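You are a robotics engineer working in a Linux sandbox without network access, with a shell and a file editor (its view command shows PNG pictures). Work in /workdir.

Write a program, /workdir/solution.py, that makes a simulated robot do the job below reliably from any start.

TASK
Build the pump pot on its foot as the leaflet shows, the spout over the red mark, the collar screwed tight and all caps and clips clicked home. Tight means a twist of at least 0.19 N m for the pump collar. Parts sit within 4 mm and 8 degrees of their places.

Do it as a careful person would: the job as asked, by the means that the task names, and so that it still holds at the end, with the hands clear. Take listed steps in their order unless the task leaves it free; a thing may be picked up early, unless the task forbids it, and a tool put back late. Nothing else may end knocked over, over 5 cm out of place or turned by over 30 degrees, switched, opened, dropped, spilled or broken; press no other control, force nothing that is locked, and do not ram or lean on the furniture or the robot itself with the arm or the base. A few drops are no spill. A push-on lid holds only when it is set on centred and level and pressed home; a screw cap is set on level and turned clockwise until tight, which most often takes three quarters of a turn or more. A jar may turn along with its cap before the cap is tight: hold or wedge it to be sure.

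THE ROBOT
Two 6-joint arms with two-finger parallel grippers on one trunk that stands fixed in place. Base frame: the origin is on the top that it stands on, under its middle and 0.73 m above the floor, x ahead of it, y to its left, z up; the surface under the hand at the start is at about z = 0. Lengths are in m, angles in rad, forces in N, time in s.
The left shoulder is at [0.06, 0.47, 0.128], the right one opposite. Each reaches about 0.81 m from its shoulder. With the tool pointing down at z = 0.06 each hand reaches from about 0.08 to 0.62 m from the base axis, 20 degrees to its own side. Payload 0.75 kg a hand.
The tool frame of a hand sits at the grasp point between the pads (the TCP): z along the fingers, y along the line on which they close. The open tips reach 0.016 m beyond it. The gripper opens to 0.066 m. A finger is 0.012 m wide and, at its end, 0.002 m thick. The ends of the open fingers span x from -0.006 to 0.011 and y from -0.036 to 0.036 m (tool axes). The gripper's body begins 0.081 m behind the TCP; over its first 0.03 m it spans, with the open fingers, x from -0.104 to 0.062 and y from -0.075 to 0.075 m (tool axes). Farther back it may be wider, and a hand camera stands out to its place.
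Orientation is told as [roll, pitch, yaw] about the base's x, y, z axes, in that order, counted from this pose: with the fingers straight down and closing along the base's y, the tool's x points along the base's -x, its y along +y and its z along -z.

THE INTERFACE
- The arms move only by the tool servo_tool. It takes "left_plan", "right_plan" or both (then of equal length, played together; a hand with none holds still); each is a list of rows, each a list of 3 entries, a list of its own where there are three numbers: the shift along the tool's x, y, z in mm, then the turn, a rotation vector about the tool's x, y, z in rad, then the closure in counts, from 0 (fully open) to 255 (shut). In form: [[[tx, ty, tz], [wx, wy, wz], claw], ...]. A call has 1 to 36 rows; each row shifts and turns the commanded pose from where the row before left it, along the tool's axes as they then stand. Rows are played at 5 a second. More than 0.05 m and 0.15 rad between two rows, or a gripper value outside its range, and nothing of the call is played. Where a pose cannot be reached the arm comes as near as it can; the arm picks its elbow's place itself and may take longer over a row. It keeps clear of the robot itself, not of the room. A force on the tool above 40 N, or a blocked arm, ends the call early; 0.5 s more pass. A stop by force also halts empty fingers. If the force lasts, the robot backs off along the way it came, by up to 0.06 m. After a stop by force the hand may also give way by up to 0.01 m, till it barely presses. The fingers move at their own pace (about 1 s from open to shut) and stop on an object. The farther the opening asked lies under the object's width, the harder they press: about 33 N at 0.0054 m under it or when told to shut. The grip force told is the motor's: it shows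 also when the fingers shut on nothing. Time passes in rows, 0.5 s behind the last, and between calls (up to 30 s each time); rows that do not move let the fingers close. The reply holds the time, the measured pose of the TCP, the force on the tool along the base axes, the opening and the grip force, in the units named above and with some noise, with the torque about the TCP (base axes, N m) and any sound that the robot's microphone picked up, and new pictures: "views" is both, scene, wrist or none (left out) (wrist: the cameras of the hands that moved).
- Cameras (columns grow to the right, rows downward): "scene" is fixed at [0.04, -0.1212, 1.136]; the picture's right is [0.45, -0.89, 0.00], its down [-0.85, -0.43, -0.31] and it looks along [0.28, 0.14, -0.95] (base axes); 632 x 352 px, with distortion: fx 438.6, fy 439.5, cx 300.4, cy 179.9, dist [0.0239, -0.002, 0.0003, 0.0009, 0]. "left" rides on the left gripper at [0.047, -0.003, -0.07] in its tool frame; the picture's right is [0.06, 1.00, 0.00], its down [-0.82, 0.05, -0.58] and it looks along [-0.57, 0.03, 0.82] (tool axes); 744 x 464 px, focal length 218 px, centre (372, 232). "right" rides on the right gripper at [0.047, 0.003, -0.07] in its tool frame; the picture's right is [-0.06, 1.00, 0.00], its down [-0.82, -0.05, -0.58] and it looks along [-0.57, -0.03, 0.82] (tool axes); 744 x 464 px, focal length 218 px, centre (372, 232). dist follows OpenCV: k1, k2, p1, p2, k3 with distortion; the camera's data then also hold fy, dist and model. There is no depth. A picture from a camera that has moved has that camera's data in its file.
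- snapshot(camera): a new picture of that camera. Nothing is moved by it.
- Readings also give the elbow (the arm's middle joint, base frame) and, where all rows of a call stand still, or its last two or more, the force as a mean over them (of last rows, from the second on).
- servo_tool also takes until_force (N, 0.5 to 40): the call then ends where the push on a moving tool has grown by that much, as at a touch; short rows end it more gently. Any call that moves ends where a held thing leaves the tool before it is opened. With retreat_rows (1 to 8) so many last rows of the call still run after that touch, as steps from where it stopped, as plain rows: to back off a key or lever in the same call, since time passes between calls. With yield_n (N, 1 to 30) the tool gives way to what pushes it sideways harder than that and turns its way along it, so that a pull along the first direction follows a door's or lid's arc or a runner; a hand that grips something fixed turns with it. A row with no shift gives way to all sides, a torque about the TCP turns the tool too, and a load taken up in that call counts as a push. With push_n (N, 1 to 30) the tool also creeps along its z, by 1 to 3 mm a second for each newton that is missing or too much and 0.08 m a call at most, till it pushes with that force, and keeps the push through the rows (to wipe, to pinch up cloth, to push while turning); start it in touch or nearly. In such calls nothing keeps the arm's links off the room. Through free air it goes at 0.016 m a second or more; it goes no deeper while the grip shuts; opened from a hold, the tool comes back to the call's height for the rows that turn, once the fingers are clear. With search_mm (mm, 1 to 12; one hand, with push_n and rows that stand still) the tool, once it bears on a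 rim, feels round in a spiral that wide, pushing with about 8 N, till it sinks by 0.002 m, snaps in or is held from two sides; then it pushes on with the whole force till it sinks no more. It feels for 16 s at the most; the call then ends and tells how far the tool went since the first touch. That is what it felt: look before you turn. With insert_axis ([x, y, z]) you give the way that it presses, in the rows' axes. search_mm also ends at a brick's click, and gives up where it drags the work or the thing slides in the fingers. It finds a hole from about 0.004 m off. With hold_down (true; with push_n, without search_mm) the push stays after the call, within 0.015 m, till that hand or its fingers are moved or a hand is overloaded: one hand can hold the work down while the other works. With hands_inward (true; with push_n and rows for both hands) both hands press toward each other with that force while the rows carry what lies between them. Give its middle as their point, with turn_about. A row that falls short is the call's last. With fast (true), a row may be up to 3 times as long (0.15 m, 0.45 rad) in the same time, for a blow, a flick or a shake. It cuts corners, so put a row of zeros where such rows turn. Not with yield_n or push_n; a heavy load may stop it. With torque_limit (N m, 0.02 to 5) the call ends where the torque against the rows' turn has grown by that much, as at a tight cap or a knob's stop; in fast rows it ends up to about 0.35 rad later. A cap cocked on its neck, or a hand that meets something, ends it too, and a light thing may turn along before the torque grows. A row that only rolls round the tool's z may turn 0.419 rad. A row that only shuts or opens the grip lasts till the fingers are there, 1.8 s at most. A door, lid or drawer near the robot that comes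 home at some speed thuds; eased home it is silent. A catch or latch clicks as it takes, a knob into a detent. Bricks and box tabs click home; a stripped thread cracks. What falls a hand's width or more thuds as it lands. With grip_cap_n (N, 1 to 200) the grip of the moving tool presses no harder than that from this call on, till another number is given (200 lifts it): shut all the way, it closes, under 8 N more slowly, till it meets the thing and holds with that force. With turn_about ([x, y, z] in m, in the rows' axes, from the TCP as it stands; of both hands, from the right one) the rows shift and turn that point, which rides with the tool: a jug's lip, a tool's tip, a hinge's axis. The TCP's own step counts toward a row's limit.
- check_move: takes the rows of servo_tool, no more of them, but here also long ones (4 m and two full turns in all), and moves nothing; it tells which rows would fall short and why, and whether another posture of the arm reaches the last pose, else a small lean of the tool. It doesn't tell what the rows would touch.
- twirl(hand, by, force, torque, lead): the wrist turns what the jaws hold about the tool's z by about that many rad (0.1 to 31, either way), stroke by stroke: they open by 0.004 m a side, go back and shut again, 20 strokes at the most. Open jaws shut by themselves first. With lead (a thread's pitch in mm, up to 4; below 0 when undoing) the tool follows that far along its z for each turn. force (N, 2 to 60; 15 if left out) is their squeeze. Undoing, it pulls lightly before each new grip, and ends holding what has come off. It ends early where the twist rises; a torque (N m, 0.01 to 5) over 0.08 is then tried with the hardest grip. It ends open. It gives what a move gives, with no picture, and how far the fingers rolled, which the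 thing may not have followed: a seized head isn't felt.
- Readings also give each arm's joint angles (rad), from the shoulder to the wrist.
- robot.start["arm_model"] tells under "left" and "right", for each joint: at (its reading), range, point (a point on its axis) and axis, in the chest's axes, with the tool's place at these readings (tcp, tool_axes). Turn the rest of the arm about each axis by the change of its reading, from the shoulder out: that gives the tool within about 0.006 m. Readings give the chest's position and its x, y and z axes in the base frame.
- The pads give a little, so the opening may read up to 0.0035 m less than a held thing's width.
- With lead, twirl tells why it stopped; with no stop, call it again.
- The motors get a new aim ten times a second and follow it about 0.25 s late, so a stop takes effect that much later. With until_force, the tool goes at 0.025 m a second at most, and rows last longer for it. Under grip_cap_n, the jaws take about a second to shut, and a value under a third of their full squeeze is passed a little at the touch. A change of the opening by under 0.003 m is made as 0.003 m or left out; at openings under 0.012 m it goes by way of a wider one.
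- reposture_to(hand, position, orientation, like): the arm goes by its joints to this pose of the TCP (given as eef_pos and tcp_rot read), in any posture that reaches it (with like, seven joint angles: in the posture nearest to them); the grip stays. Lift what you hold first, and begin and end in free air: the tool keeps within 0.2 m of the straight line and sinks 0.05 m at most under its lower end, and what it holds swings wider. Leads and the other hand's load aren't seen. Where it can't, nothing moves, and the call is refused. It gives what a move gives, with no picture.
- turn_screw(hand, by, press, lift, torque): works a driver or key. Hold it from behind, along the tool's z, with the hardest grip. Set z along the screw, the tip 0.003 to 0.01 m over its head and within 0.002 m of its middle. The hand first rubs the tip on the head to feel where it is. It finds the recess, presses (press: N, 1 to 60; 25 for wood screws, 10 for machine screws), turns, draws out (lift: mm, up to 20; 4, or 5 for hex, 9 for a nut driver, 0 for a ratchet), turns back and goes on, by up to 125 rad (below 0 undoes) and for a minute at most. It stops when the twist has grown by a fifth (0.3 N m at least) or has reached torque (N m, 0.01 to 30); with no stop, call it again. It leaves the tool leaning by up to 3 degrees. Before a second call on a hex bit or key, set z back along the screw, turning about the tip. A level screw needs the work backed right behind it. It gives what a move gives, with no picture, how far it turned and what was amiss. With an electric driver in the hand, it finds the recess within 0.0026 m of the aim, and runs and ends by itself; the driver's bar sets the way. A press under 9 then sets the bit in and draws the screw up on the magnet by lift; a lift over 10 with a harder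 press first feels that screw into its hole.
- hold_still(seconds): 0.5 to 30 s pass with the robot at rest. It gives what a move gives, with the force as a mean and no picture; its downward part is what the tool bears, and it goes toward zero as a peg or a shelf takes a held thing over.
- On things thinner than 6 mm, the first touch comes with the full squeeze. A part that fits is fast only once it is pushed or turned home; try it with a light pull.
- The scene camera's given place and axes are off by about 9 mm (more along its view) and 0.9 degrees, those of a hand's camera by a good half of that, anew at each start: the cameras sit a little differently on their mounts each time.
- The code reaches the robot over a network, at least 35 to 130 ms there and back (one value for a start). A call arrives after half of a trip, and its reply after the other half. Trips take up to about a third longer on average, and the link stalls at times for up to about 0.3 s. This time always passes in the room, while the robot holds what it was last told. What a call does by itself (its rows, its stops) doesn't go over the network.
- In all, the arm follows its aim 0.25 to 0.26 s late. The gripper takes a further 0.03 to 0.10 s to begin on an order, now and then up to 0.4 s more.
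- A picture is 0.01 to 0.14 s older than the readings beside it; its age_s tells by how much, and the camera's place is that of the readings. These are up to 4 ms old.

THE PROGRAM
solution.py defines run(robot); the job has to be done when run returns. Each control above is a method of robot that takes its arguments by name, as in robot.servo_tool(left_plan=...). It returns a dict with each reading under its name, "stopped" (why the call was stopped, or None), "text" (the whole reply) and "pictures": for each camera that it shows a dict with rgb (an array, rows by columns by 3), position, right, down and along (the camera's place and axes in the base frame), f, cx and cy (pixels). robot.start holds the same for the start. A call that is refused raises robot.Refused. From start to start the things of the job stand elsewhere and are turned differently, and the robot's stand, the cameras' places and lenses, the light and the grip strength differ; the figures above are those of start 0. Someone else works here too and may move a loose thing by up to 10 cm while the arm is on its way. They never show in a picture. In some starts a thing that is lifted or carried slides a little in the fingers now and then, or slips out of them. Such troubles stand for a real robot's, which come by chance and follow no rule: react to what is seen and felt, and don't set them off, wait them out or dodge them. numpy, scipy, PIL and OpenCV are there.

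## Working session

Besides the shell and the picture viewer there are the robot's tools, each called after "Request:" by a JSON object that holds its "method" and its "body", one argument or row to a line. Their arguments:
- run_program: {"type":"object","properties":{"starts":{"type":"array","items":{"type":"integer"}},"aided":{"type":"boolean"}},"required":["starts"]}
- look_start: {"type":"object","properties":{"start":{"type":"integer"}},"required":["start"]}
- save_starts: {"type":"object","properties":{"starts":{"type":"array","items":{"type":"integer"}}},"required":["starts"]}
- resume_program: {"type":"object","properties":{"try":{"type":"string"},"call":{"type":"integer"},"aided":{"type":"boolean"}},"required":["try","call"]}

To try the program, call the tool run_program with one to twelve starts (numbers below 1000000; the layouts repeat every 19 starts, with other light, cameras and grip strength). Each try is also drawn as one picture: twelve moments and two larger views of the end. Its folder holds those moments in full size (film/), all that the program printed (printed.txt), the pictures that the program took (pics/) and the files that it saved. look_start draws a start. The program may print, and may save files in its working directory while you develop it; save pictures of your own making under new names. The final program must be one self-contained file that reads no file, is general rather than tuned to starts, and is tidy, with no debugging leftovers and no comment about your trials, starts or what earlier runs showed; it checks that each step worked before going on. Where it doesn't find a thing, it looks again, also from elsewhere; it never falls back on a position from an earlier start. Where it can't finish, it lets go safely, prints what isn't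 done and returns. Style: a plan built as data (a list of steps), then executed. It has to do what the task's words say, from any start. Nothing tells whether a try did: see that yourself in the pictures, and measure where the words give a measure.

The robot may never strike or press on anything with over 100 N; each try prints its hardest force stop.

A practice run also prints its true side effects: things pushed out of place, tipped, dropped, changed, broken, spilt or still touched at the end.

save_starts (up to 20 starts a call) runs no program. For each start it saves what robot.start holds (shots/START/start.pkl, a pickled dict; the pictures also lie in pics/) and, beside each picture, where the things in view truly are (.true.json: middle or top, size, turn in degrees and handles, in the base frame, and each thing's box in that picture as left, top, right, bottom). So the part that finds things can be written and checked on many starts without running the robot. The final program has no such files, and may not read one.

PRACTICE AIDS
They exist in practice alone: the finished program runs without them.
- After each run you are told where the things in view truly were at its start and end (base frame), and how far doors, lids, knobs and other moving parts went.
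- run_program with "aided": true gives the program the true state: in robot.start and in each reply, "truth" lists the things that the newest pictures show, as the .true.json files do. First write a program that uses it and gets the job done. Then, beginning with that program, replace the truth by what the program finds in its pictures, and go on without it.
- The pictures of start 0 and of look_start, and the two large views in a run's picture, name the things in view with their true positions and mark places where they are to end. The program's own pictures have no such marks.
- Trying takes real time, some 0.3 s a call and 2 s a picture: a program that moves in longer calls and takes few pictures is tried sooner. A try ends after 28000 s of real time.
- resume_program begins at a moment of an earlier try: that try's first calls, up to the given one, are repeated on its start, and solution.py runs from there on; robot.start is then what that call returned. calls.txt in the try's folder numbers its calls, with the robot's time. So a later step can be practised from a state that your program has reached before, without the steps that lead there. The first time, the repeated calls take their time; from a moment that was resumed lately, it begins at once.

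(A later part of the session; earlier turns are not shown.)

Request:
{"method": "run_program", "body": {
  "starts": [0,1,3,7,9],
  "aided": true
}}

```text
start 0: the program ran to its end; ended at 945 s after 708 calls; force stops 0; side effects: none; picture: runs/030_start0/film.png
truly, at the start (base frame, m): turntable foot middle [0.263, 0.023, 0.016], turned -89.0 degrees; ball ring middle [0.125, 0.324, 0.004], turned 134.0 degrees; bottom pan middle [0.254, 0.353, 0.014], turned -90.0 degrees; liner seat middle [0.114, 0.044, 0.012], turned -155.0 degrees; wide glass liner middle [0.387, 0.287, 0.067], turned -78.0 degrees; trim band middle [0.219, 0.516, 0.008], turned -18.0 degrees; neck seal middle [0.149, -0.074, 0.004], turned -174.0 degrees; riser tube middle [0.458, -0.214, 0.015], turned 38.0 degrees; pump bellows middle [0.277, -0.085, 0.014], turned 172.0 degrees; pump spring middle [0.312, -0.395, 0.014], turned -89.0 degrees; push plate middle [0.153, -0.173, 0.014], turned -179.0 degrees; pivot cap middle [0.288, 0.161, 0.008], turned 64.0 degrees; steel jacket middle [0.4, 0.467, 0.054], turned -97.0 degrees; pot shoulder middle [0.255, -0.194, 0.041], turned -88.0 degrees; pouring spout middle [0.269, 0.231, 0.007], turned -138.0 degrees; pump collar middle [0.262, -0.328, 0.011], turned -74.0 degrees
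truly, at the end (base frame, m): turntable foot middle [0.263, 0.023, 0.016], turned -89.0 degrees; bottom pan middle [0.27, 0.023, 0.03], turned -147.0 degrees; wide glass liner middle [0.27, 0.023, 0.105], turned -122.0 degrees; trim band middle [0.269, 0.023, 0.144], turned -178.0 degrees; neck seal middle [0.149, -0.074, 0.004], turned -174.0 degrees; riser tube middle [0.458, -0.214, 0.015], turned 38.0 degrees; pump bellows middle [0.277, -0.085, 0.014], turned 172.0 degrees; pump spring middle [0.312, -0.395, 0.014], turned -89.0 degrees; push plate middle [0.153, -0.173, 0.014], turned -179.0 degrees; steel jacket middle [0.27, 0.023, 0.086], turned 62.0 degrees; pot shoulder middle [0.255, -0.194, 0.041], turned -88.0 degrees; pouring spout middle [0.269, 0.231, 0.007], turned -138.0 degrees; pump collar middle [0.262, -0.328, 0.011], turned -74.0 degrees; press cap middle [0.403, -0.411, 0.007], turned -137.0 degrees; carrying handle middle [0.4, 0.095, 0.072], turned -106.0 degrees; cracked liner middle [0.318, -0.63, 0.069], turned -90.0 degrees
fit liner seat: the left arm was stopped: stopped in row 1 (left hand): the held thing left the tool; the commanded pose is now the measured one
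fit liner seat: the left arm was stopped: stopped in row 1 (left hand): the held thing left the tool; the commanded pose is now the measured one
fit liner seat: the left arm was stopped: stopped in row 1 (left hand): the held thing left the tool; the commanded pose is now the measured one
fit trim band: the trim band did not come up with the hand
fit trim band: the trim band does not sit in its place
fit trim band: the trim band is nowhere to be seen
fit trim band: the trim band is nowhere to be seen
fit trim band: the trim band is nowhere to be seen
GAVE UP 7 fit trim band

start 1: the program ran to its end; ended at 1364 s after 1271 calls; force stops 0; side effects: none; picture: runs/030_start1/film.png
truly, at the start (base frame, m): turntable foot middle [0.312, 0.067, 0.016], turned -81.0 degrees; ball ring middle [0.159, 0.042, 0.004], turned 76.0 degrees; bottom pan middle [0.146, 0.313, 0.014], turned 157.0 degrees; liner seat middle [0.18, 0.169, 0.012], turned -67.0 degrees; wide glass liner middle [0.363, 0.23, 0.067], turned 179.0 degrees; trim band middle [0.22, 0.516, 0.008], turned 157.0 degrees; neck seal middle [0.166, -0.097, 0.004], turned -69.0 degrees; riser tube middle [0.48, -0.088, 0.017], turned -19.0 degrees; pump bellows middle [0.413, -0.241, 0.014], turned 139.0 degrees; pump spring middle [0.368, -0.056, 0.014], turned 47.0 degrees; push plate middle [0.32, -0.232, 0.014], turned -126.0 degrees; pivot cap middle [0.287, 0.368, 0.008], turned -79.0 degrees; steel jacket middle [0.409, 0.377, 0.054], turned 125.0 degrees; pot shoulder middle [0.229, -0.375, 0.041], turned 137.0 degrees; pouring spout middle [0.07, -0.072, 0.007], turned 136.0 degrees; pump collar middle [0.253, -0.111, 0.011], turned -91.0 degrees
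truly, at the end (base frame, m): turntable foot middle [0.313, 0.067, 0.016], turned -81.0 degrees; bottom pan middle [0.319, 0.069, 0.03], turned 167.0 degrees; wide glass liner middle [0.319, 0.069, 0.105], turned 157.0 degrees; trim band middle [0.319, 0.068, 0.052], turned 133.0 degrees; riser tube middle [0.32, 0.07, 0.119], turned 145.0 degrees; pump bellows middle [0.318, 0.068, 0.2], turned -139.0 degrees; pump spring middle [0.142, 0.009, 0.011], turned -144.0 degrees; push plate middle [0.32, -0.232, 0.014], turned -126.0 degrees; steel jacket middle [0.319, 0.069, 0.085], turned 173.0 degrees; pot shoulder middle [0.319, 0.069, 0.181], turned -81.0 degrees; pouring spout middle [0.263, 0.06, 0.173], turned -82.0 degrees; pump collar middle [0.253, -0.111, 0.011], turned -91.0 degrees; press cap middle [0.513, -0.413, 0.007], turned -100.0 degrees; carrying handle middle [0.472, 0.099, 0.072], turned -76.0 degrees; cracked liner middle [0.368, -0.63, 0.069], turned -90.0 degrees; bottom cup middle [0.308, -0.77, 0.155], turned -90.0 degrees
fit trim band: the trim band did not come up with the hand
fit spring: the right arm cannot reach that far
fit spring: the spring is not where it was
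fit spring: the spring does not go into its place
fit spring: the spring does not go into its place
fit spring: the spring does not go into its place
GAVE UP 13 fit spring

start 3: the program ran to its end; ended at 863 s after 665 calls; force stops 2, the hardest at 42 N; side effects: pp shoulder is still touched; pp shoulder does not stay where it was left; pp riser does not stay where it was left; picture: runs/030_start3/film.png
truly, at the start (base frame, m): turntable foot middle [0.345, 0.061, 0.016], turned -87.0 degrees; ball ring middle [0.132, -0.036, 0.004], turned -100.0 degrees; bottom pan middle [0.199, 0.188, 0.014], turned -2.0 degrees; liner seat middle [0.215, 0.059, 0.012], turned -136.0 degrees; wide glass liner middle [0.446, 0.241, 0.067], turned 134.0 degrees; trim band middle [0.264, 0.556, 0.008], turned 96.0 degrees; neck seal middle [0.321, -0.063, 0.004], turned 169.0 degrees; riser tube middle [0.462, -0.164, 0.015], turned 148.0 degrees; pump bellows middle [0.403, -0.247, 0.014], turned -74.0 degrees; pump spring middle [0.162, -0.235, 0.014], turned 26.0 degrees; push plate middle [0.24, -0.314, 0.014], turned 94.0 degrees; pivot cap middle [0.299, 0.157, 0.008], turned 128.0 degrees; steel jacket middle [0.436, 0.397, 0.054], turned -110.0 degrees; pot shoulder middle [0.262, -0.201, 0.041], turned -95.0 degrees; pouring spout middle [0.349, -0.326, 0.007], turned -180.0 degrees; pump collar middle [0.542, -0.311, 0.011], turned 34.0 degrees
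truly, at the end (base frame, m): turntable foot middle [0.346, 0.06, 0.016], turned -88.0 degrees; bottom pan middle [0.352, 0.061, 0.03], turned -15.0 degrees; wide glass liner middle [0.354, 0.062, 0.107], turned 95.0 degrees; trim band middle [0.353, 0.061, 0.052], turned -27.0 degrees; neck seal middle [0.36, 0.061, 0.155], turned 160.0 degrees; riser tube middle [0.265, 0.504, 0.208], turned 74.0 degrees; pump bellows middle [0.403, -0.247, 0.014], turned -74.0 degrees; pump spring middle [0.162, -0.235, 0.014], turned 26.0 degrees; push plate middle [0.24, -0.314, 0.014], turned 94.0 degrees; steel jacket middle [0.352, 0.061, 0.085], turned 47.0 degrees; pot shoulder middle [0.306, 0.47, 0.246], turned -56.0 degrees; pouring spout middle [0.206, -0.066, 0.01], turned -160.0 degrees; pump collar middle [0.542, -0.311, 0.011], turned 34.0 degrees; press cap middle [0.537, -0.393, 0.007], turned -91.0 degrees; carrying handle middle [0.499, 0.055, 0.072], turned -67.0 degrees; cracked liner middle [0.368, -0.63, 0.069], turned -90.0 degrees
fit spout: the left arm was stopped: stopped in row 26 (left hand): the force on the tool passed its limit at 42 N (the readings are from after the stop); the commanded pose is now the measured one
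fit spout: the left arm was stopped: stopped in row 5 (left hand): the force on the tool passed its limit at 42 N (the readings are from after the stop); the commanded pose is now the measured one
fit spout: the spout is not where it was
fit spout: the spout is not where it was
fit spout: the spout is not where it was
GAVE UP 11 fit spout

start 7: the program ran to its end; ended at 327 s after 258 calls; force stops 0; side effects: none; picture: runs/030_start7/film.png
truly, at the start (base frame, m): turntable foot middle [0.344, 0.195, 0.016], turned 76.0 degrees; ball ring middle [0.161, 0.215, 0.004], turned 123.0 degrees; bottom pan middle [0.292, 0.386, 0.014], turned 93.0 degrees; liner seat middle [0.477, 0.298, 0.012], turned -1.0 degrees; wide glass liner middle [0.455, 0.433, 0.067], turned 147.0 degrees; trim band middle [0.139, 0.631, 0.008], turned 74.0 degrees; neck seal middle [0.132, -0.281, 0.004], turned -40.0 degrees; riser tube middle [0.38, -0.143, 0.015], turned -170.0 degrees; pump bellows middle [0.355, -0.21, 0.014], turned 141.0 degrees; pump spring middle [0.482, -0.183, 0.014], turned -43.0 degrees; push plate middle [0.449, -0.062, 0.014], turned -29.0 degrees; pivot cap middle [0.092, 0.181, 0.008], turned -143.0 degrees; steel jacket middle [0.488, 0.577, 0.054], turned -104.0 degrees; pot shoulder middle [0.178, -0.037, 0.041], turned -160.0 degrees; pouring spout middle [0.186, 0.082, 0.007], turned -79.0 degrees; pump collar middle [0.317, -0.337, 0.011], turned 75.0 degrees
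truly, at the end (base frame, m): turntable foot middle [0.344, 0.195, 0.016], turned 76.0 degrees; bottom pan middle [0.338, 0.197, 0.03], turned 80.0 degrees; liner seat middle [0.477, 0.297, 0.012], turned -2.0 degrees; wide glass liner middle [0.455, 0.433, 0.067], turned 147.0 degrees; trim band middle [0.139, 0.631, 0.008], turned 74.0 degrees; riser tube middle [0.38, -0.143, 0.015], turned -170.0 degrees; pump bellows middle [0.355, -0.21, 0.014], turned 141.0 degrees; pump spring middle [0.482, -0.183, 0.014], turned -43.0 degrees; push plate middle [0.449, -0.062, 0.014], turned -29.0 degrees; pivot cap middle [0.338, 0.197, 0.028], turned -112.0 degrees; steel jacket middle [0.488, 0.577, 0.054], turned -104.0 degrees; pot shoulder middle [0.178, -0.037, 0.041], turned -160.0 degrees; pouring spout middle [0.186, 0.082, 0.007], turned -79.0 degrees; pump collar middle [0.317, -0.337, 0.011], turned 75.0 degrees; press cap middle [0.562, -0.201, 0.007], turned -154.0 degrees; carrying handle middle [0.461, 0.185, 0.072], turned -88.0 degrees
fit liner seat: the left arm was stopped: stopped in row 1 (left hand): the held thing left the tool; the commanded pose is now the measured one
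fit liner seat: the left arm was stopped: stopped in row 1 (left hand): the held thing left the tool; the commanded pose is now the measured one
fit liner seat: the left arm was stopped: stopped in row 1 (left hand): the held thing left the tool; the commanded pose is now the measured one
fit liner seat: the left arm was stopped: stopped in row 1 (left hand): the held thing left the tool; the commanded pose is now the measured one
fit liner seat: the left arm was stopped: stopped in row 1 (left hand): the held thing left the tool; the commanded pose is now the measured one
GAVE UP 4 fit liner seat

start 9: the program ran to its end; ended at 668 s after 458 calls; force stops 0; side effects: pp seat is still touched; picture: runs/030_start9/film.png
truly, at the start (base frame, m): turntable foot middle [0.295, 0.113, 0.016], turned -93.0 degrees; ball ring middle [0.222, 0.235, 0.004], turned 62.0 degrees; bottom pan middle [0.243, 0.36, 0.014], turned -90.0 degrees; liner seat middle [0.408, 0.242, 0.012], turned -93.0 degrees; wide glass liner middle [0.388, 0.351, 0.067], turned -81.0 degrees; trim band middle [0.228, 0.528, 0.008], turned -117.0 degrees; neck seal middle [0.128, 0.042, 0.004], turned 121.0 degrees; riser tube middle [0.348, 0.244, 0.014], turned -108.0 degrees; pump bellows middle [0.076, -0.316, 0.014], turned 170.0 degrees; pump spring middle [0.313, -0.324, 0.014], turned 42.0 degrees; push plate middle [0.444, -0.149, 0.014], turned 101.0 degrees; pivot cap middle [0.115, 0.286, 0.008], turned -34.0 degrees; steel jacket middle [0.443, 0.516, 0.054], turned 88.0 degrees; pot shoulder middle [0.254, -0.187, 0.041], turned -105.0 degrees; pouring spout middle [0.097, -0.208, 0.007], turned 77.0 degrees; pump collar middle [0.409, -0.265, 0.011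], turned -156.0 degrees
truly, at the end (base frame, m): turntable foot middle [0.295, 0.113, 0.016], turned -93.0 degrees; bottom pan middle [0.301, 0.112, 0.03], turned -122.0 degrees; liner seat middle [0.38, 0.532, 0.244], turned -63.0 degrees; wide glass liner middle [0.388, 0.414, 0.067], turned -82.0 degrees; trim band middle [0.228, 0.528, 0.008], turned -117.0 degrees; neck seal middle [0.128, 0.042, 0.004], turned 121.0 degrees; riser tube middle [0.348, 0.244, 0.014], turned -108.0 degrees; pump bellows middle [0.076, -0.316, 0.014], turned 170.0 degrees; pump spring middle [0.313, -0.324, 0.014], turned 42.0 degrees; push plate middle [0.444, -0.149, 0.014], turned 101.0 degrees; pivot cap middle [0.301, 0.113, 0.028], turned -22.0 degrees; steel jacket middle [0.443, 0.516, 0.054], turned 88.0 degrees; pot shoulder middle [0.254, -0.187, 0.041], turned -105.0 degrees; pouring spout middle [0.097, -0.208, 0.007], turned 77.0 degrees; pump collar middle [0.409, -0.265, 0.011], turned -156.0 degrees; press cap middle [0.258, -0.053, 0.007], turned -2.0 degrees
fit liner seat: the left arm was stopped: stopped in row 1 (left hand): the held thing left the tool; the commanded pose is now the measured one
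fit liner seat: the liner seat is nowhere to be seen
fit liner seat: the liner seat is nowhere to be seen
fit liner seat: the liner seat is nowhere to be seen
fit liner seat: the liner seat is nowhere to be seen
GAVE UP 4 fit liner seat
```

```bash
cd /workdir; cat runs/030_start7/log.txt | cut -c1-200 | sed -n '/===== 3/,$p' | head -120
```

```text
[139 199] ===== 3 fit pivot cap
[139 199] next_move pivot cap left w18 cost 1.2 pitch 0 stop None
[140 201] jaws left 34.1
[143 204] fit approach pivot cap  m0.75 c0.80 n99 moved [ 0.1 -0.1 -0. ]° [ 0.5  0.6 -0.1]mm mid [ 91.7 181.4   7.9] tilt 0.2 true [ 92. 181.   8.] 0 -143.0
[150 211] settle [-0.1  0.7 -1.3] 0.2°
[154 214] settle [ 0.5 -0.2  0.4] 0.2°
[155 215] jaws left 16.9
[160 220] fit take pivot cap hand m0.87 c0.79 n136 moved [ 0.3  0.9 -0. ]° [0.3 0.6 0.6]mm mid [ 90.5 182.8  53.8] tilt 1.3 true [ 91. 182.  54.] 0 -143.0
[160 220] fit take pivot cap hand m0.87 c0.79 n136 moved [ 0.3  0.9 -0. ]° [0.3 0.6 0.7]mm mid [ 90.5 182.8  53.8] tilt 1.4 true [ 91. 182.  54.] 0 -143.0
[163 225] fit sight pivot cap hand m0.85 c0.74 n136 moved [-0.3  0.6  0. ]° [-0.2  0.   0.6]mm mid [336.  193.9  56.2] tilt 0.1 true [336. 193.  57.] 1 -112.0
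[163 225] fit sight pivot cap hand m0.86 c0.73 n136 moved [-0.4  0.6  0. ]° [-0.2  0.1  0.6]mm mid [336.  193.9  56.1] tilt 0.1 true [336. 193.  57.] 1 -112.0
[163 225] fit sight bottom pan  m0.61 c0.83 n759 moved [-0.6 -0.2  0. ]° [ 0.5  0.1 -0.3]mm mid [337.3 197.4  29.7] tilt 0.6 true [338. 197.  30.] 0 80.0
[167 229] settle [-0.2  0.4 -0.3] 0.2°
[168 230]    at [ 0.2 -0.  13.9] 0.3° F [0.4 0.3 2.4] w16.9
[169 231]    at [-0.1  0.3 11.8] 0.3° F [-1.1 -1.2  2.3] w16.9
[170 232]    at [ 0.1 -0.1 10.3] 0.2° F [ 1.2 -0.1  2.4] w16.9
[171 232]    at [ 0.3 -0.2  8.5] 0.1° F [ 0.3 -0.7  1.1] w16.9
[172 233]    at [0.2 0.2 6.2] 0.1° F [-0.1  0.2  1.2] w16.9
[173 234]    at [0.1 0.4 3.6] 0.2° F [-0.1 -0.6  2.3] w16.9
[174 235]    at [0.  0.5 1.3] 0.0° F [-0.1 -0.4  2.4] w16.9
[175 236]    at [0.1 0.3 0. ] 0.1° F [-0.4 -0.8  6.3] w16.9
[176 236]    at [ 0.1  0.2 -0.1] 0.1° F [-1.4  1.2 10.3] w16.9
[177 237]   >> heard: snap
[177 237]    at [-0.2 -0.1 -1.2] 0.2° F [-1.  -0.1 14. ] w16.9
[177 237] lower 5 [-0.2 -0.1 -1.2] F [-1.  -0.1 14. ]
[179 239] jaws left 24.9
[181 241] == checkpoint 3 TRUE [338. 197.  28.]
[181 241] ===== 4 fit liner seat
[181 241] next_move liner seat left w58 cost 2.1 pitch 15 stop None
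[182 243] jaws left 65.6
[185 250] fit approach liner seat  m0.87 c0.89 n174 moved [ 0.1 -0.2  0. ]° [-0.3 -0.3 -0.2]mm mid [475.  297.8  11.2] tilt 0.3 true [477. 298.  12.] 0 -1.0
[189 254] settle [-1.4 -0.4  0.2] 0.4°
[193 257] settle [-0.5  0.3 -0.6] 0.3°
[194 259]   >> stopped in row 1 (left hand): the held thing left the tool; the commanded pose is now the measured one
[194 259] !! fit liner seat: the left arm was stopped: stopped in row 1 (left hand): the held thing left the tool; the commanded pose is now the measured one
[196 261] jaws left 62.0
[198 263] next_move liner seat left w58 cost 2.0 pitch 15 stop None
[199 265] jaws left 66.0
[201 266] fit approach liner seat  m0.88 c0.88 n177 moved [ 0.1 -0.1  0. ]° [-0.2 -0.8 -0.1]mm mid [474.8 297.   11.1] tilt 0.4 true [477. 297.  12.] 0 -1.0
[203 268] settle [-0.6  1.1  0.9] 0.1°
[208 272] settle [0.3 0.9 0.2] 0.3°
[209 274]   >> stopped in row 1 (left hand): the held thing left the tool; the commanded pose is now the measured one
[209 274] !! fit liner seat: the left arm was stopped: stopped in row 1 (left hand): the held thing left the tool; the commanded pose is now the measured one
[211 276] jaws left 63.6
[213 278] next_move liner seat left w58 cost 1.9 pitch 15 stop None
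[214 280] jaws left 63.6
[216 281] fit approach liner seat  m0.88 c0.88 n178 moved [ 0.1 -0.   0. ]° [1.6 0.4 0. ]mm mid [476.4 297.4  11.1] tilt 0.5 true [478. 297.  12.] 0 -1.0
[218 283] settle [-0.2 -0.6 -0.7] 0.3°
[223 287] settle [ 0.4 -0.2 -0.2] 0.2°
[224 289]   >> stopped in row 1 (left hand): the held thing left the tool; the commanded pose is now the measured one
[224 289] !! fit liner seat: the left arm was stopped: stopped in row 1 (left hand): the held thing left the tool; the commanded pose is now the measured one
[226 291] jaws left 63.4
[228 293] next_move liner seat left w58 cost 2.2 pitch 15 stop None
[229 294] jaws left 66.0
[231 296] fit approach liner seat  m0.88 c0.88 n177 moved [-0.1  0.1  0. ]° [-0.3 -0.1 -0.1]mm mid [476.1 297.3  11. ] tilt 0.3 true [478. 297.  12.] 0 -2.0
[233 298] settle [ 0.7 -0.2  1.1] 0.4°
[237 301] settle [ 0.8  0.3 -0.2] 0.3°
[238 302]   >> stopped in row 1 (left hand): the held thing left the tool; the commanded pose is now the measured one
[238 302] !! fit liner seat: the left arm was stopped: stopped in row 1 (left hand): the held thing left the tool; the commanded pose is now the measured one
[240 305] jaws left 60.5
[242 307] next_move liner seat left w58 cost 2.2 pitch 15 stop None
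[243 308] jaws left 65.6
[245 310] fit approach liner seat  m0.89 c0.88 n174 moved [-0.   0.1  0. ]° [-0.5  0.7 -0.1]mm mid [475.6 298.   10.9] tilt 0.3 true [477. 298.  12.] 0 -2.0
[247 311] settle [0.3 0.1 1.1] 0.2°
[251 315] settle [0.  0.6 0.1] 0.4°
[252 316]   >> stopped in row 1 (left hand): the held thing left the tool; the commanded pose is now the measured one
[252 316] !! fit liner seat: the left arm was stopped: stopped in row 1 (left hand): the held thing left the tool; the commanded pose is now the measured one
[254 318] jaws left 60.7
[256 321] !! GAVE UP 4 fit liner seat
```

```bash
cd /workdir; ./lg 030_start9 "===== 4" | head -60; grep -n "" runs/030_start9/calls.txt | sed -n 205,240p | cut -c1-200
```

```text
[186 244] ===== 4 fit liner seat
[186 244] next_move liner seat left w58 cost 1.5 pitch 0 stop None
[190 251] fit approach liner seat  m0.85 c0.83 n200 moved [-0.3  0.2 -0. ]° [ 0.1 -0.1  0. ]mm mid [414.9 242.9  11.4] tilt 0.4 true [408. 242.  12.] 0 -93.0
[200 259]   >> stopped in row 1 (left hand): the held thing left the tool; the commanded pose is now the measured one
[200 259] !! fit liner seat: the left arm was stopped: stopped in row 1 (left hand): the held thing left the tool; the commanded pose is now the measured one
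[209 277] find liner seat m0.16 c0.60 [507.4 344.1  11.3] tilt 0 [0.455, 0.269, 0.23]
[263 360] find liner seat m0.31 c0.30 [443.3 392.9  11.5] tilt 0 [0.34, 0.475, 0.27]
[263 360] !! fit liner seat: the liner seat is nowhere to be seen
[272 377] find liner seat m0.13 c0.84 [534.8 260.3  11.5] tilt 0 [0.444, 0.277, 0.206]
[327 463] find liner seat m0.12 c0.69 [587.5 274.6  11.5] tilt 0 [0.348, 0.475, 0.273]
[327 463] !! fit liner seat: the liner seat is nowhere to be seen
[336 478] find liner seat m0.13 c0.73 [416.6 239.2  11.3] tilt 0 [0.404, 0.279, 0.221]
[393 570] find liner seat m0.21 c0.71 [589.  212.3  11.4] tilt 0 [0.346, 0.475, 0.27]
[393 570] !! fit liner seat: the liner seat is nowhere to be seen
[402 587] find liner seat m0.16 c0.83 [540.1 259.8  11.3] tilt 0 [0.375, 0.184, 0.202]
[458 668] find liner seat m0.16 c0.75 [572.9 263.5  11.2] tilt 0 [0.38, 0.532, 0.244]
[458 668] !! fit liner seat: the liner seat is nowhere to be seen
[458 668] !! GAVE UP 4 fit liner seat
205:205 268.4 s servo_tool
206:206 269.2 s servo_tool
207:207 269.4 s check_move
208:208 275.8 s servo_tool
209:209 276.6 s servo_tool
210:210 277.4 s check_move
211:211 280.8 s servo_tool
212:212 281.6 s servo_tool
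213:213 281.7 s check_move
214:214 283.9 s servo_tool
215:215 284.7 s servo_tool
216:216 284.8 s check_move
217:217 287.8 s servo_tool
218:218 288.6 s servo_tool
219:219 288.7 s check_move
220:220 292.7 s servo_tool
221:221 293.5 s servo_tool
222:222 293.6 s check_move
223:223 297.0 s servo_tool
224:224 297.8 s servo_tool
225:225 297.9 s check_move
226:226 304.3 s servo_tool
227:227 305.1 s servo_tool
228:228 305.2 s check_move
229:229 308.2 s servo_tool
230:230 309.0 s servo_tool
231:231 309.1 s check_move
232:232 311.9 s servo_tool
233:233 312.7 s servo_tool
234:234 312.8 s check_move
235:235 316.2 s servo_tool
236:236 316.9 s servo_tool
237:237 317.1 s check_move
238:238 321.0 s servo_tool
239:239 321.8 s servo_tool
240:240 321.9 s check_move
```

```bash
cd /workdir; for s in 0 1 3 9; do echo == $s; cat runs/030_start$s/log.txt | cut -c1-170 | sed -n '/===== 4/,/===== 5/p' | grep -v "   at " | head -48; done
```

```text
== 0
[182 244] ===== 4 fit liner seat
[182 244] next_move liner seat left w58 cost 1.4 pitch 0 stop None
[183 246] jaws left 65.6
[186 250] fit approach liner seat  m0.87 c0.90 n199 moved [-0.4  0.4 -0. ]° [-0.  -0.7  0.4]mm mid [112.2  42.   11.8] tilt 0.6 true [114.  44.  12.] 0 -155.0
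[191 254] settle [-0.7  1.6 -2.5] 0.5°
[198 259] settle [ 0.3  0.2 -0.6] 0.3°
[199 262]   >> stopped in row 1 (left hand): the held thing left the tool; the commanded pose is now the measured one
[199 262] !! fit liner seat: the left arm was stopped: stopped in row 1 (left hand): the held thing left the tool; the commanded pose is now the measured one
[201 263] jaws left 64.0
[203 266] next_move liner seat left w58 cost 1.4 pitch 0 stop None
[204 267] jaws left 64.0
[207 270] fit approach liner seat  m0.88 c0.90 n196 moved [-0.2  0.3 -0. ]° [-1.1 -1.4  0.1]mm mid [111.1  40.5  12. ] tilt 0.9 true [113.  43.  12.] 0 -155.0
[213 274] settle [-0.8 -0.1 -1.1] 0.2°
[217 278] settle [-0.1 -0.2 -0.2] 0.3°
[218 279]   >> stopped in row 1 (left hand): the held thing left the tool; the commanded pose is now the measured one
[218 279] !! fit liner seat: the left arm was stopped: stopped in row 1 (left hand): the held thing left the tool; the commanded pose is now the measured one
[220 282] jaws left 63.7
[222 284] next_move liner seat left w58 cost 1.4 pitch 0 stop None
[223 285] jaws left 63.7
[226 288] fit approach liner seat  m0.89 c0.89 n197 moved [ 0.1  0.1 -0.2]° [ 0.2 -0.1 -0.1]mm mid [111.3  40.4  11.8] tilt 1.0 true [113.  43.  12.] 0 -154.0
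[229 290] settle [-0.4 -0.9  0.8] 0.3°
[233 293] settle [-0.1 -0.2  0.5] 0.1°
[234 296]   >> stopped in row 1 (left hand): the held thing left the tool; the commanded pose is now the measured one
[234 296] !! fit liner seat: the left arm was stopped: stopped in row 1 (left hand): the held thing left the tool; the commanded pose is now the measured one
[236 297] jaws left 63.7
[238 300] next_move liner seat left w58 cost 1.4 pitch 0 stop None
[239 301] jaws left 63.7
[241 302] fit approach liner seat  m0.89 c0.90 n197 moved [-0.   0.1 -0. ]° [ 0.2  0.1 -0.1]mm mid [111.4  40.5  11.7] tilt 1.0 true [113.  43.  12.] 0 -154.0
[244 305] settle [-0.9 -0.5 -0.2] 0.1°
[247 308] settle [-0.2 -0.3  1.8] 0.2°
[248 309] jaws left 55.7
[253 314] fit take liner seat hand m0.78 c0.89 n259 moved [-0.2 -1.1  0. ]° [-0.9  0.1  1.3]mm mid [113.3  45.3  52.4] tilt 1.4 true [115.  49.  53.] 1 -155.0
[253 314] fit take liner seat hand m0.78 c0.90 n259 moved [-0.1 -1.4  0. ]° [-1.   0.1  1.5]mm mid [113.3  45.1  52.2] tilt 1.8 true [115.  49.  53.] 1 -155.0
[256 318] fit sight liner seat hand m0.70 c0.92 n259 moved [ 0.3 -0.7  0. ]° [-0.2  0.   0.3]mm mid [268.3  21.5  59.9] tilt 1.3 true [268.  24.  62.] 1 -123.0
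[256 318] fit sight liner seat hand m0.70 c0.92 n259 moved [ 0.4 -0.9  0. ]° [-0.3  0.   0.4]mm mid [268.3  21.4  59.8] tilt 1.5 true [268.  24.  62.] 1 -123.0
[256 318] fit sight bottom pan  m0.65 c0.89 n686 moved [-0.3  0.3  0. ]° [-0.1  0.4 -0.8]mm mid [269.   21.4  29.2] tilt 0.4 true [270.  22.  30.] 0 -147.0
[258 320] fit sight liner seat hand m0.73 c0.92 n259 moved [ 0.2 -0.2  0. ]° [-0.1 -0.   0.1]mm mid [268.1  22.2  59.5] tilt 0.7 true [268.  25.  62.] 2 -123.0
[258 320] fit sight liner seat hand m0.73 c0.92 n259 moved [ 0.1 -0.2  0. ]° [-0.  -0.   0.1]mm mid [268.1  22.2  59.5] tilt 0.7 true [268.  25.  62.] 2 -123.0
[258 320] fit sight bottom pan  m0.61 c0.87 n701 moved [-1.2  0.2  0. ]° [ 0.3 -0.3 -0.2]mm mid [269.3  21.   29.8] tilt 1.2 true [270.  22.  30.] 0 -147.0
[261 323] settle [ 0.6 -0.4 -0.9] 0.3°
[273 333] lower 5 [-1.2 -0.  -3.3] F [ 2.2 -2.6 14.4]
[275 335] jaws left 65.9
[278 338] fit check_home liner seat  m0.90 c0.91 n156 moved [-0.4  0.8  0. ]° [-0.8  1.5 -0.4]mm mid [268.4  22.2  31. ] tilt 1.0 true [269.  23.  32.] 0 -123.0
[278 338] fit check_home liner seat  m0.90 c0.91 n155 moved [-1.8  1.5  0. ]° [-0.9  1.2 -0.8]mm mid [268.3  21.9  30.6] tilt 2.3 true [269.  23.  32.] 0 -123.0
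[278 338] == checkpoint 4 TRUE [269.  23.  32.]
[278 338] ===== 5 fit glass liner
== 1
[180 241] ===== 4 fit liner seat
[180 241] next_move liner seat left w58 cost 1.4 pitch 0 stop None
[181 243] jaws left 65.4
[184 246] fit approach liner seat  m0.89 c0.92 n207 moved [-0.4  0.  -0. ]° [ 0.3 -0.1 -0.2]mm mid [183.5 167.5  11.2] tilt 0.4 true [180. 169.  12.] 0 -67.0
[188 250] settle [1.2 0.4 0.3] 0.2°
[192 253] settle [ 0.2 -0.3  1.7] 0.3°
[193 254] jaws left 55.9
[198 259] fit take liner seat hand m0.79 c0.94 n293 moved [ 0.  -0.4  0. ]° [-0.6  0.1  0.9]mm mid [182.8 168.9  56.4] tilt 0.6 true [178. 171.  58.] 0 -68.0
[198 259] fit take liner seat hand m0.79 c0.94 n293 moved [ 0.1 -0.5  0. ]° [-0.6  0.1  1. ]mm mid [182.8 168.8  56.4] tilt 0.7 true [178. 171.  58.] 0 -68.0
[201 264] fit sight liner seat hand m0.76 c0.92 n293 moved [ 0.1  0.1 -0. ]° [-0.  0.  0.]mm mid [319.8  64.5  61.1] tilt 0.6 true [315.  66.  63.] 1 -58.0
[201 264] fit sight liner seat hand m0.76 c0.92 n293 moved [ 0.1  0.1 -0. ]° [-0.  0.  0.]mm mid [319.8  64.5  61.1] tilt 0.6 true [315.  66.  63.] 1 -58.0
[201 264] fit sight bottom pan  m0.67 c0.89 n734 moved [-0.4  0.1  0. ]° [-0.1  0.  -1.1]mm mid [322.4  66.8  28.9] tilt 0.4 true [318.  68.  30.] 0 168.0
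[205 268] settle [-0.2 -0.4 -1.3] 0.3°
[219 279] lower 5 [ 0.  -0.1 -1.5] F [-0.2  0.1  7.5]
[221 281] jaws left 65.0
[224 284] fit check_home liner seat  m0.93 c0.92 n166 moved [-0.5  0.4  0. ]° [-0.4  0.4 -0.7]mm mid [322.   67.2  30.7] tilt 0.6 true [317.  68.  32.] 0 -58.0
[224 284] fit check_home liner seat  m0.92 c0.92 n165 moved [-1.1  0.5  0. ]° [-0.4  0.3 -0.9]mm mid [322.   67.1  30.5] tilt 1.3 true [317.  68.  32.] 0 -58.0
[224 284] == checkpoint 4 TRUE [317.  68.  32.]
[224 284] ===== 5 fit glass liner
== 3
[183 251] ===== 4 fit liner seat
[183 251] next_move liner seat left w58 cost 1.4 pitch 0 stop None
[184 252] jaws left 66.0
[187 256] fit approach liner seat  m0.88 c0.91 n213 moved [-0.5 -0.2  0. ]° [ 0.4 -0.3  0. ]mm mid [211.4  57.2  11.4] tilt 0.5 true [215.  59.  12.] 0 -136.0
[190 258] settle [ 1.5  0.6 -0.2] 0.3°
[198 265] settle [-0.9  0.6 -1.7] 0.3°
[199 266] jaws left 55.5
[204 271] fit take liner seat hand m0.78 c0.93 n305 moved [ 0.4 -2.6  0. ]° [-1.2 -0.7  1.7]mm mid [210.2  57.8  49.7] tilt 2.4 true [214.  60.  51.] 1 -137.0
[204 271] fit take liner seat hand m0.78 c0.93 n302 moved [ 0.4 -2.9  0.1]° [-1.3 -0.7  1.8]mm mid [210.2  57.7  49.5] tilt 2.7 true [214.  60.  51.] 1 -137.0
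[207 276] fit sight liner seat hand m0.79 c0.92 n302 moved [ 0.1 -0.1  0. ]° [-0.  -0.   0.1]mm mid [348.6  57.9  65.1] tilt 0.8 true [352.  60.  67.] 3 -133.0
[207 276] fit sight liner seat hand m0.79 c0.92 n302 moved [ 0.1 -0.1  0. ]° [-0.  -0.   0.1]mm mid [348.6  57.9  65.1] tilt 0.8 true [352.  60.  67.] 3 -133.0
[207 276] fit sight bottom pan  m0.65 c0.91 n633 moved [-0.5 -0.2  0. ]° [-0.   0.2 -0.1]mm mid [347.6  60.3  29.9] tilt 0.5 true [352.  61.  30.] 0 -12.0
[212 281] settle [-0.2  0.2 -2.2] 0.1°
[225 292] lower 5 [ 0.3 -1.3 -2.2] F [ 1.7 -2.6 12.4]
[227 294] jaws left 65.1
[230 297] fit check_home liner seat  m0.92 c0.93 n192 moved [-0.2  0.3  0. ]° [ 0.3 -0.2  0.4]mm mid [348.   60.   31.8] tilt 0.3 true [352.  60.  32.] 0 -133.0
[230 297] fit check_home liner seat  m0.92 c0.93 n190 moved [-0.5  0.6  0. ]° [ 0.2 -0.3  0.4]mm mid [347.9  59.9  31.8] tilt 0.8 true [352.  60.  32.] 0 -133.0
[230 297] == checkpoint 4 TRUE [352.  60.  32.]
[230 297] ===== 5 fit glass liner
== 9
[186 244] ===== 4 fit liner seat
[186 244] next_move liner seat left w58 cost 1.5 pitch 0 stop None
[187 246] jaws left 65.9
[190 251] fit approach liner seat  m0.85 c0.83 n200 moved [-0.3  0.2 -0. ]° [ 0.1 -0.1  0. ]mm mid [414.9 242.9  11.4] tilt 0.4 true [408. 242.  12.] 0 -93.0
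[193 254] settle [-0.3 -1.1  0.5] 0.4°
[197 257] settle [0.1 0.  0.8] 0.3°
[198 258] jaws left 55.4
[200 259]   >> stopped in row 1 (left hand): the held thing left the tool; the commanded pose is now the measured one
[200 259] !! fit liner seat: the left arm was stopped: stopped in row 1 (left hand): the held thing left the tool; the commanded pose is now the measured one
[209 277] find liner seat m0.16 c0.60 [507.4 344.1  11.3] tilt 0 [0.455, 0.269, 0.23]
[263 360] find liner seat m0.31 c0.30 [443.3 392.9  11.5] tilt 0 [0.34, 0.475, 0.27]
[263 360] !! fit liner seat: the liner seat is nowhere to be seen
[272 377] find liner seat m0.13 c0.84 [534.8 260.3  11.5] tilt 0 [0.444, 0.277, 0.206]
[327 463] find liner seat m0.12 c0.69 [587.5 274.6  11.5] tilt 0 [0.348, 0.475, 0.273]
[327 463] !! fit liner seat: the liner seat is nowhere to be seen
[336 478] find liner seat m0.13 c0.73 [416.6 239.2  11.3] tilt 0 [0.404, 0.279, 0.221]
[393 570] find liner seat m0.21 c0.71 [589.  212.3  11.4] tilt 0 [0.346, 0.475, 0.27]
[393 570] !! fit liner seat: the liner seat is nowhere to be seen
[402 587] find liner seat m0.16 c0.83 [540.1 259.8  11.3] tilt 0 [0.375, 0.184, 0.202]
[458 668] find liner seat m0.16 c0.75 [572.9 263.5  11.2] tilt 0 [0.38, 0.532, 0.244]
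[458 668] !! fit liner seat: the liner seat is nowhere to be seen
[458 668] !! GAVE UP 4 fit liner seat
```

```bash
cd /workdir; cat runs/030_start0/log.txt | cut -c1-170 | sed -n '/===== 6/,$p' | head -150
```

```text
[321 383] ===== 6 fit steel jacket
[321 383] next_move steel jacket left w3 cost 1.7 pitch 38 stop [150.6 285.2]
[322 391] jaws left 19.2
[325 398] fit approach steel jacket  m0.67 c0.95 n328 moved [0.4 0.1 0.3]° [ 0.4 -0.2 -0.5]mm mid [396.9 467.5  51.7] tilt 90.6 true [400. 467.  54.] 90 -97.0
[329 402] settle [-0.3 -0.6 -0.8] 0.3°
[335 407] settle [-0.3  0.7 -0.7] 0.2°
[336 408] jaws left 2.9
[341 413] fit take steel jacket hand m0.63 c0.91 n329 moved [ 1.3 -0.3  0.7]° [-0.3  1.5  0.6]mm mid [397.7 469.6  95.3] tilt 89.8 true [401. 469.  97.] 91 21.0
[341 413] fit take steel jacket hand m0.62 c0.91 n328 moved [ 1.3 -0.3  0.6]° [-0.5  1.5  0.7]mm mid [397.7 469.6  95.3] tilt 89.8 true [401. 469.  97.] 91 21.0
[344 420] fit put_down steel jacket hand m0.75 c0.93 n330 moved [ 0.4 -0.  -0.5]° [ 0.1  0.  -0.2]mm mid [152.2 288.3 108.2] tilt 1.7 true [154. 290. 107.] 178 90.0
[344 420] fit put_down steel jacket hand m0.75 c0.93 n329 moved [ 0.5 -0.  -0.4]° [ 0.1  0.  -0.2]mm mid [152.2 288.3 108.2] tilt 1.7 true [154. 290. 107.] 178 90.0
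[347 423]    at [2.2 0.5 8.5] 0.9° F [0.4 1.8 1.2] w2.9
[348 424]    at [ 2.9 -0.3  7.8] 0.9° F [-1.1  1.8  1.8] w2.9
[349 424]    at [ 2.  -0.4  6.7] 0.6° F [0.5 2.2 2.4] w2.9
[350 425]    at [1.5 0.2 4.4] 0.7° F [0.  2.1 2.4] w2.9
[351 426]    at [0.8 1.7 1.6] 0.6° F [0.8 1.1 1.8] w2.9
[352 427]    at [ 0.7 -1.1  1.4] 0.7° F [-2.   1.9  8.6] w2.9
[352 427] lower 2 [ 0.7 -1.1  1.4] F [-2.   1.9  8.6]
[354 429] jaws left 10.9
[357 433] fit put_down steel jacket  m0.79 c0.96 n324 moved [ 0.2  0.6 -0. ]° [-1.2  1.8 -0.1]mm mid [152.  287.3  64.9] tilt 0.7 true [154. 289.  65.] 180 90.0
[357 433] next_move steel jacket left w3 cost 1.8 pitch 15 stop None
[358 435] jaws left 18.9
[361 439] fit approach steel jacket  m0.77 c0.96 n379 moved [ 0.  0. -0.]° [-0.3 -0.3 -0.1]mm mid [151.6 287.   64.8] tilt 0.7 true [154. 289.  65.] 180 90.0
[363 441] settle [ 0.4 -0.2  3.6] 0.7°
[369 446] settle [ 0.8  0.  -0.9] 0.3°
[370 447] jaws left 2.6
[375 452] fit take steel jacket hand m0.65 c0.96 n422 moved [-0.1 -0.1 -0.7]° [ 0.4  0.8 -0.8]mm mid [150.8 291.7 113.2] tilt 1.1 true [153. 294. 113.] 179 91.0
[375 452] fit take steel jacket hand m0.65 c0.96 n422 moved [-0.  -0.1 -0.5]° [ 0.6  0.8 -0.9]mm mid [150.8 291.7 113.2] tilt 1.1 true [153. 294. 113.] 179 91.0
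[378 460] fit sight steel jacket hand m0.70 c0.96 n422 moved [ 0.  0. -0.]° [0. 0. 0.]mm mid [268.4  18.8 244.3] tilt 1.3 true [267.  20. 245.] 179 61.0
[378 460] fit sight steel jacket hand m0.70 c0.96 n422 moved [ 0.  0. -0.]° [0. 0. 0.]mm mid [268.4  18.8 244.3] tilt 1.3 true [267.  20. 245.] 179 61.0
[378 460] fit sight bottom pan  m0.76 c0.83 n112 moved [-0.   0.1  0. ]° [-0.4  1.1 -0. ]mm mid [268.7  22.2  30. ] tilt 0.1 true [270.  23.  30.] 0 -147.0
[382 463] settle [-1.4  0.9 -5.8] 0.9°
[385 469] fit sight steel jacket hand m0.73 c0.96 n377 moved [-0.1 -0.   0. ]° [ 0. -0.  0.]mm mid [266.6  23.8 120.8] tilt 0.7 true [267.  25. 121.] 179 61.0
[385 469] fit sight steel jacket hand m0.73 c0.96 n377 moved [-0.1 -0.   0. ]° [ 0. -0.  0.]mm mid [266.6  23.8 120.8] tilt 0.7 true [267.  25. 121.] 179 61.0
[385 469] fit sight bottom pan  m0.79 c0.81 n158 moved [0.5 0.6 0. ]° [-0.  -0.3  0.2]mm mid [268.6  21.9  30.2] tilt 0.8 true [270.  23.  30.] 0 -147.0
[390 474] settle [-0.4  0.4 -2.3] 0.3°
[391 475]    at [-0.1 -0.6 23.3] 0.1° F [ 0.2 -1.1  1.4] w2.6
[392 476]    at [ 0.2 -0.1 20. ] 0.1° F [ 0.3 -0.8  0.7] w2.6
[393 476]    at [ 0.3 -0.1 17.6] 0.1° F [ 0.9 -1.7  0.1] w2.6
[394 477]    at [ 0.9 -0.6 15.1] 0.2° F [ 0.6 -0.7  0.2] w2.6
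[395 478]    at [ 0.7 -0.1 12.7] 0.2° F [ 0.1 -0.8  2.2] w2.6
[396 479]    at [ 0.7 -0.1 10. ] 0.2° F [ 0.3 -1.2  1.5] w2.6
[397 480]    at [ 0.8 -0.1  6.9] 0.3° F [ 0.9 -0.5  1.5] w2.6
[398 480]    at [ 1.1 -0.1  4.6] 0.2° F [ 0.6 -0.5  0.8] w2.6
[399 481]    at [ 0.7 -0.   2.2] 0.2° F [ 0.9 -0.9  2.1] w2.6
[400 482]    at [0.8 0.1 0.4] 0.3° F [ 0.6 -1.8  5.6] w2.6
[401 483]    at [ 1.1 -1.2 -0.2] 0.5° F [-0.1 -1.5  9.9] w2.6
[402 483]    at [ 0.9 -1.8 -0.2] 0.6° F [ 0.1 -1.5 10.1] w2.6
[403 484]    at [ 0.1 -2.  -0.4] 0.7° F [-1.9  0.9  9.3] w2.6
[403 484] lower 5 [ 0.1 -2.  -0.4] F [-1.9  0.9  9.3]
[405 486] jaws left 10.6
[408 489] fit check_home steel jacket  m0.78 c0.95 n284 moved [ 0.3  0.6 -0. ]° [ 1.4 -0.5 -0.4]mm mid [269.9  21.6  85.1] tilt 0.7 true [270.  23.  86.] 180 62.0
[408 489] fit check_home steel jacket  m0.78 c0.95 n284 moved [ 0.3  0.6 -0. ]° [ 1.5 -0.5 -0.4]mm mid [269.9  21.6  85.1] tilt 0.7 true [270.  23.  86.] 180 62.0
[408 489] == checkpoint 6 TRUE [270.  23.  86.]
[408 489] ===== 7 fit trim band
[408 489] next_move trim band left w3 cost 1.3 pitch 0 stop None
[409 490] jaws left 19.5
[412 495] fit approach trim band  m0.67 c0.96 n492 moved [ 0.4 -0.2  0. ]° [0.3 0.6 0.3]mm mid [214.4 515.4   8.3] tilt 0.4 true [219. 516.   8.] 0 -18.0
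[417 500] settle [-1.1 -0.8 -1.1] 0.4°
[421 504] settle [-0.3 -0.5 -0. ] 0.4°
[422 504] jaws left 2.6
[427 510] fit take trim band hand m0.28 c0.30 n519 moved [ 2.2 -0.2  0. ]° [-0.   0.4  0.5]mm mid [208.9 515.5  52.8] tilt 1.5 true [216. 515.  47.] 27 -16.0
[427 510] fit take trim band hand m0.39 c0.51 n494 moved [  1.7 -17.1  -0.2]° [-0.2  0.4  4.8]mm mid [210.5 515.6  49.3] tilt 17.1 true [216. 515.  47.] 27 -16.0
[433 518] jaws left 10.6
[435 521] !! fit trim band: the trim band did not come up with the hand
[444 535] find trim band m0.77 c0.97 [212.3 515.    7.8] tilt 0 [0.217, 0.515, 0.008]
[444 535] next_move trim band left w3 cost 1.3 pitch 0 stop None
[445 536] jaws left 19.5
[448 544] fit approach trim band  m0.68 c0.96 n502 moved [ 0.1 -0.4 -0.1]° [0.3 0.2 0.4]mm mid [212.6 515.2   8.2] tilt 0.3 true [217. 515.   8.] 0 -15.0
[452 547] settle [1.6 0.9 0.9] 0.5°
[459 553] settle [-0.8 -0.5  1.4] 0.3°
[460 554] jaws left 2.6
[465 560] fit take trim band hand m0.29 c0.33 n490 moved [ 1.4 -1.7  0.7]° [-0.6 -0.3  0.6]mm mid [211.9 517.   50.7] tilt 1.8 true [218. 516.  45.] 25 -13.0
[465 560] fit take trim band hand m0.40 c0.53 n476 moved [  0.6 -14.4  -0.3]° [-0.3 -0.5  4.2]mm mid [212.6 517.   47.9] tilt 14.4 true [218. 516.  45.] 25 -13.0
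[468 568] fit sight trim band hand m0.53 c0.89 n469 moved [-0.6 -6.2 -0.4]° [ 0.5 -0.2 -0.9]mm mid [270.6  19.2 182.3] tilt 5.2 true [271.  20. 186.] 7 -176.0
[468 568] fit sight trim band hand m0.67 c0.91 n493 moved [ 1.  -9.2 -0.8]° [ 2.4  0.1 -4.4]mm mid [271.5  19.5 184.6] tilt 8.0 true [271.  20. 186.] 7 -176.0
[468 568] fit sight steel jacket  m0.81 c0.81 n150 moved [ 1.3 -0.1  0. ]° [0.5 1.5 0.1]mm mid [269.7  23.4  85.6] tilt 1.3 true [270.  23.  86.] 180 62.0
[471 572] fit sight trim band hand m0.61 c0.90 n490 moved [-0.1 -0.3 -0.2]° [ 0.  -0.   0.2]mm mid [272.4  21.6 177.6] tilt 1.3 true [272.  22. 179.] 2 -177.0
[471 572] fit sight trim band hand m0.60 c0.91 n484 moved [-0.1 -0.3 -0.2]° [0.1 0.  0.4]mm mid [272.5  21.6 177.5] tilt 1.3 true [272.  22. 179.] 2 -177.0
[471 572] fit sight steel jacket  m0.76 c0.88 n162 moved [ 1.   0.8 -0. ]° [-0.9 -2.1 -0.2]mm mid [268.9  22.8  85.3] tilt 1.3 true [270.  23.  86.] 180 62.0
[476 576] settle [2.5 0.7 0.5] 0.6°
[477 577]    at [ 1.2 -0.6  8.8] 0.3° F [ 0.6 -1.1  2. ] w2.6
[478 578]    at [ 0.9 -0.3  4.7] 0.3° F [ 0.2 -1.6  1.6] w2.6
[479 579]    at [ 0.4 -0.2  1.4] 0.2° F [ 0.3 -1.   3.5] w2.6
[480 580]    at [ 0.5 -0.6  0.4] 0.4° F [ 0.  -0.9  3.5] w2.6
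[480 580] lower 5 [ 0.5 -0.6  0.4] F [ 0.  -0.9  3.5]
[482 581] jaws left 10.6
[485 585] fit check_home trim band  m0.75 c0.26 n104 moved [-0.8 -0.3 -0. ]° [-1.1  0.4 -0.3]mm mid [266.9  24.3  51.7] tilt 0.9 true [269.  23. 144.] 9 -178.0
[485 585] fit check_home trim band  m0.82 c0.42 n75 moved [ 3.4  3.5 -0. ]° [ 0.  -0.3 -4. ]mm mid [268.   23.7  48. ] tilt 4.9 true [269.  23. 144.] 9 -178.0
[488 590] fit check_home trim band  m0.41 c0.15 n337 moved [ 0.3  0.6 -0. ]° [ 1.5 -0.5 -0.2]mm mid [269.5  23.4  51.8] tilt 0.6 true [269.  23. 144.] 9 -178.0
[488 590] fit check_home trim band  m0.38 c0.15 n316 moved [ 4.2  1.8 -0. ]° [0.9 0.3 2.2]mm mid [268.9  24.2  54.2] tilt 4.6 true [269.  23. 144.] 9 -178.0
[491 596] fit check_home trim band  m0.39 c0.09 n555 moved [0.2 0.2 0. ]° [ 1.  -1.1  0.3]mm mid [269.   22.8  52.3] tilt 0.3 true [269.  23. 144.] 9 -178.0
[491 596] fit check_home trim band  m0.52 c0.08 n440 moved [ 0.3  0.7 -0. ]° [  2.   -1.  -15.8]mm mid [269.9  22.9  36.2] tilt 0.7 true [269.  23. 144.] 9 -178.0
[491 596] !! fit trim band: the trim band does not sit in its place
[500 615] find trim band m0.09 c0.08 [250.5  99.8   8. ] tilt 0 [0.269, 0.023, 0.144]
[566 718] find trim band m0.07 c0.11 [463.7 -22.5   8. ] tilt 0 [0.269, 0.023, 0.144]
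[566 718] !! fit trim band: the trim band is nowhere to be seen
[575 737] find trim band m0.06 c0.10 [373.  -13.3   8. ] tilt 0 [0.269, 0.023, 0.144]
[637 833] find trim band m0.13 c0.09 [554.3 -78.2   8.1] tilt 0 [0.269, 0.023, 0.144]
[637 833] !! fit trim band: the trim band is nowhere to be seen
[646 850] find trim band m0.12 c0.29 [329.3  29.6   8. ] tilt 0 [0.269, 0.023, 0.144]
[708 945] find trim band m0.08 c0.03 [328.6 -14.4   8. ] tilt 0 [0.269, 0.023, 0.144]
[708 945] !! fit trim band: the trim band is nowhere to be seen
[708 945] !! GAVE UP 7 fit trim band
```

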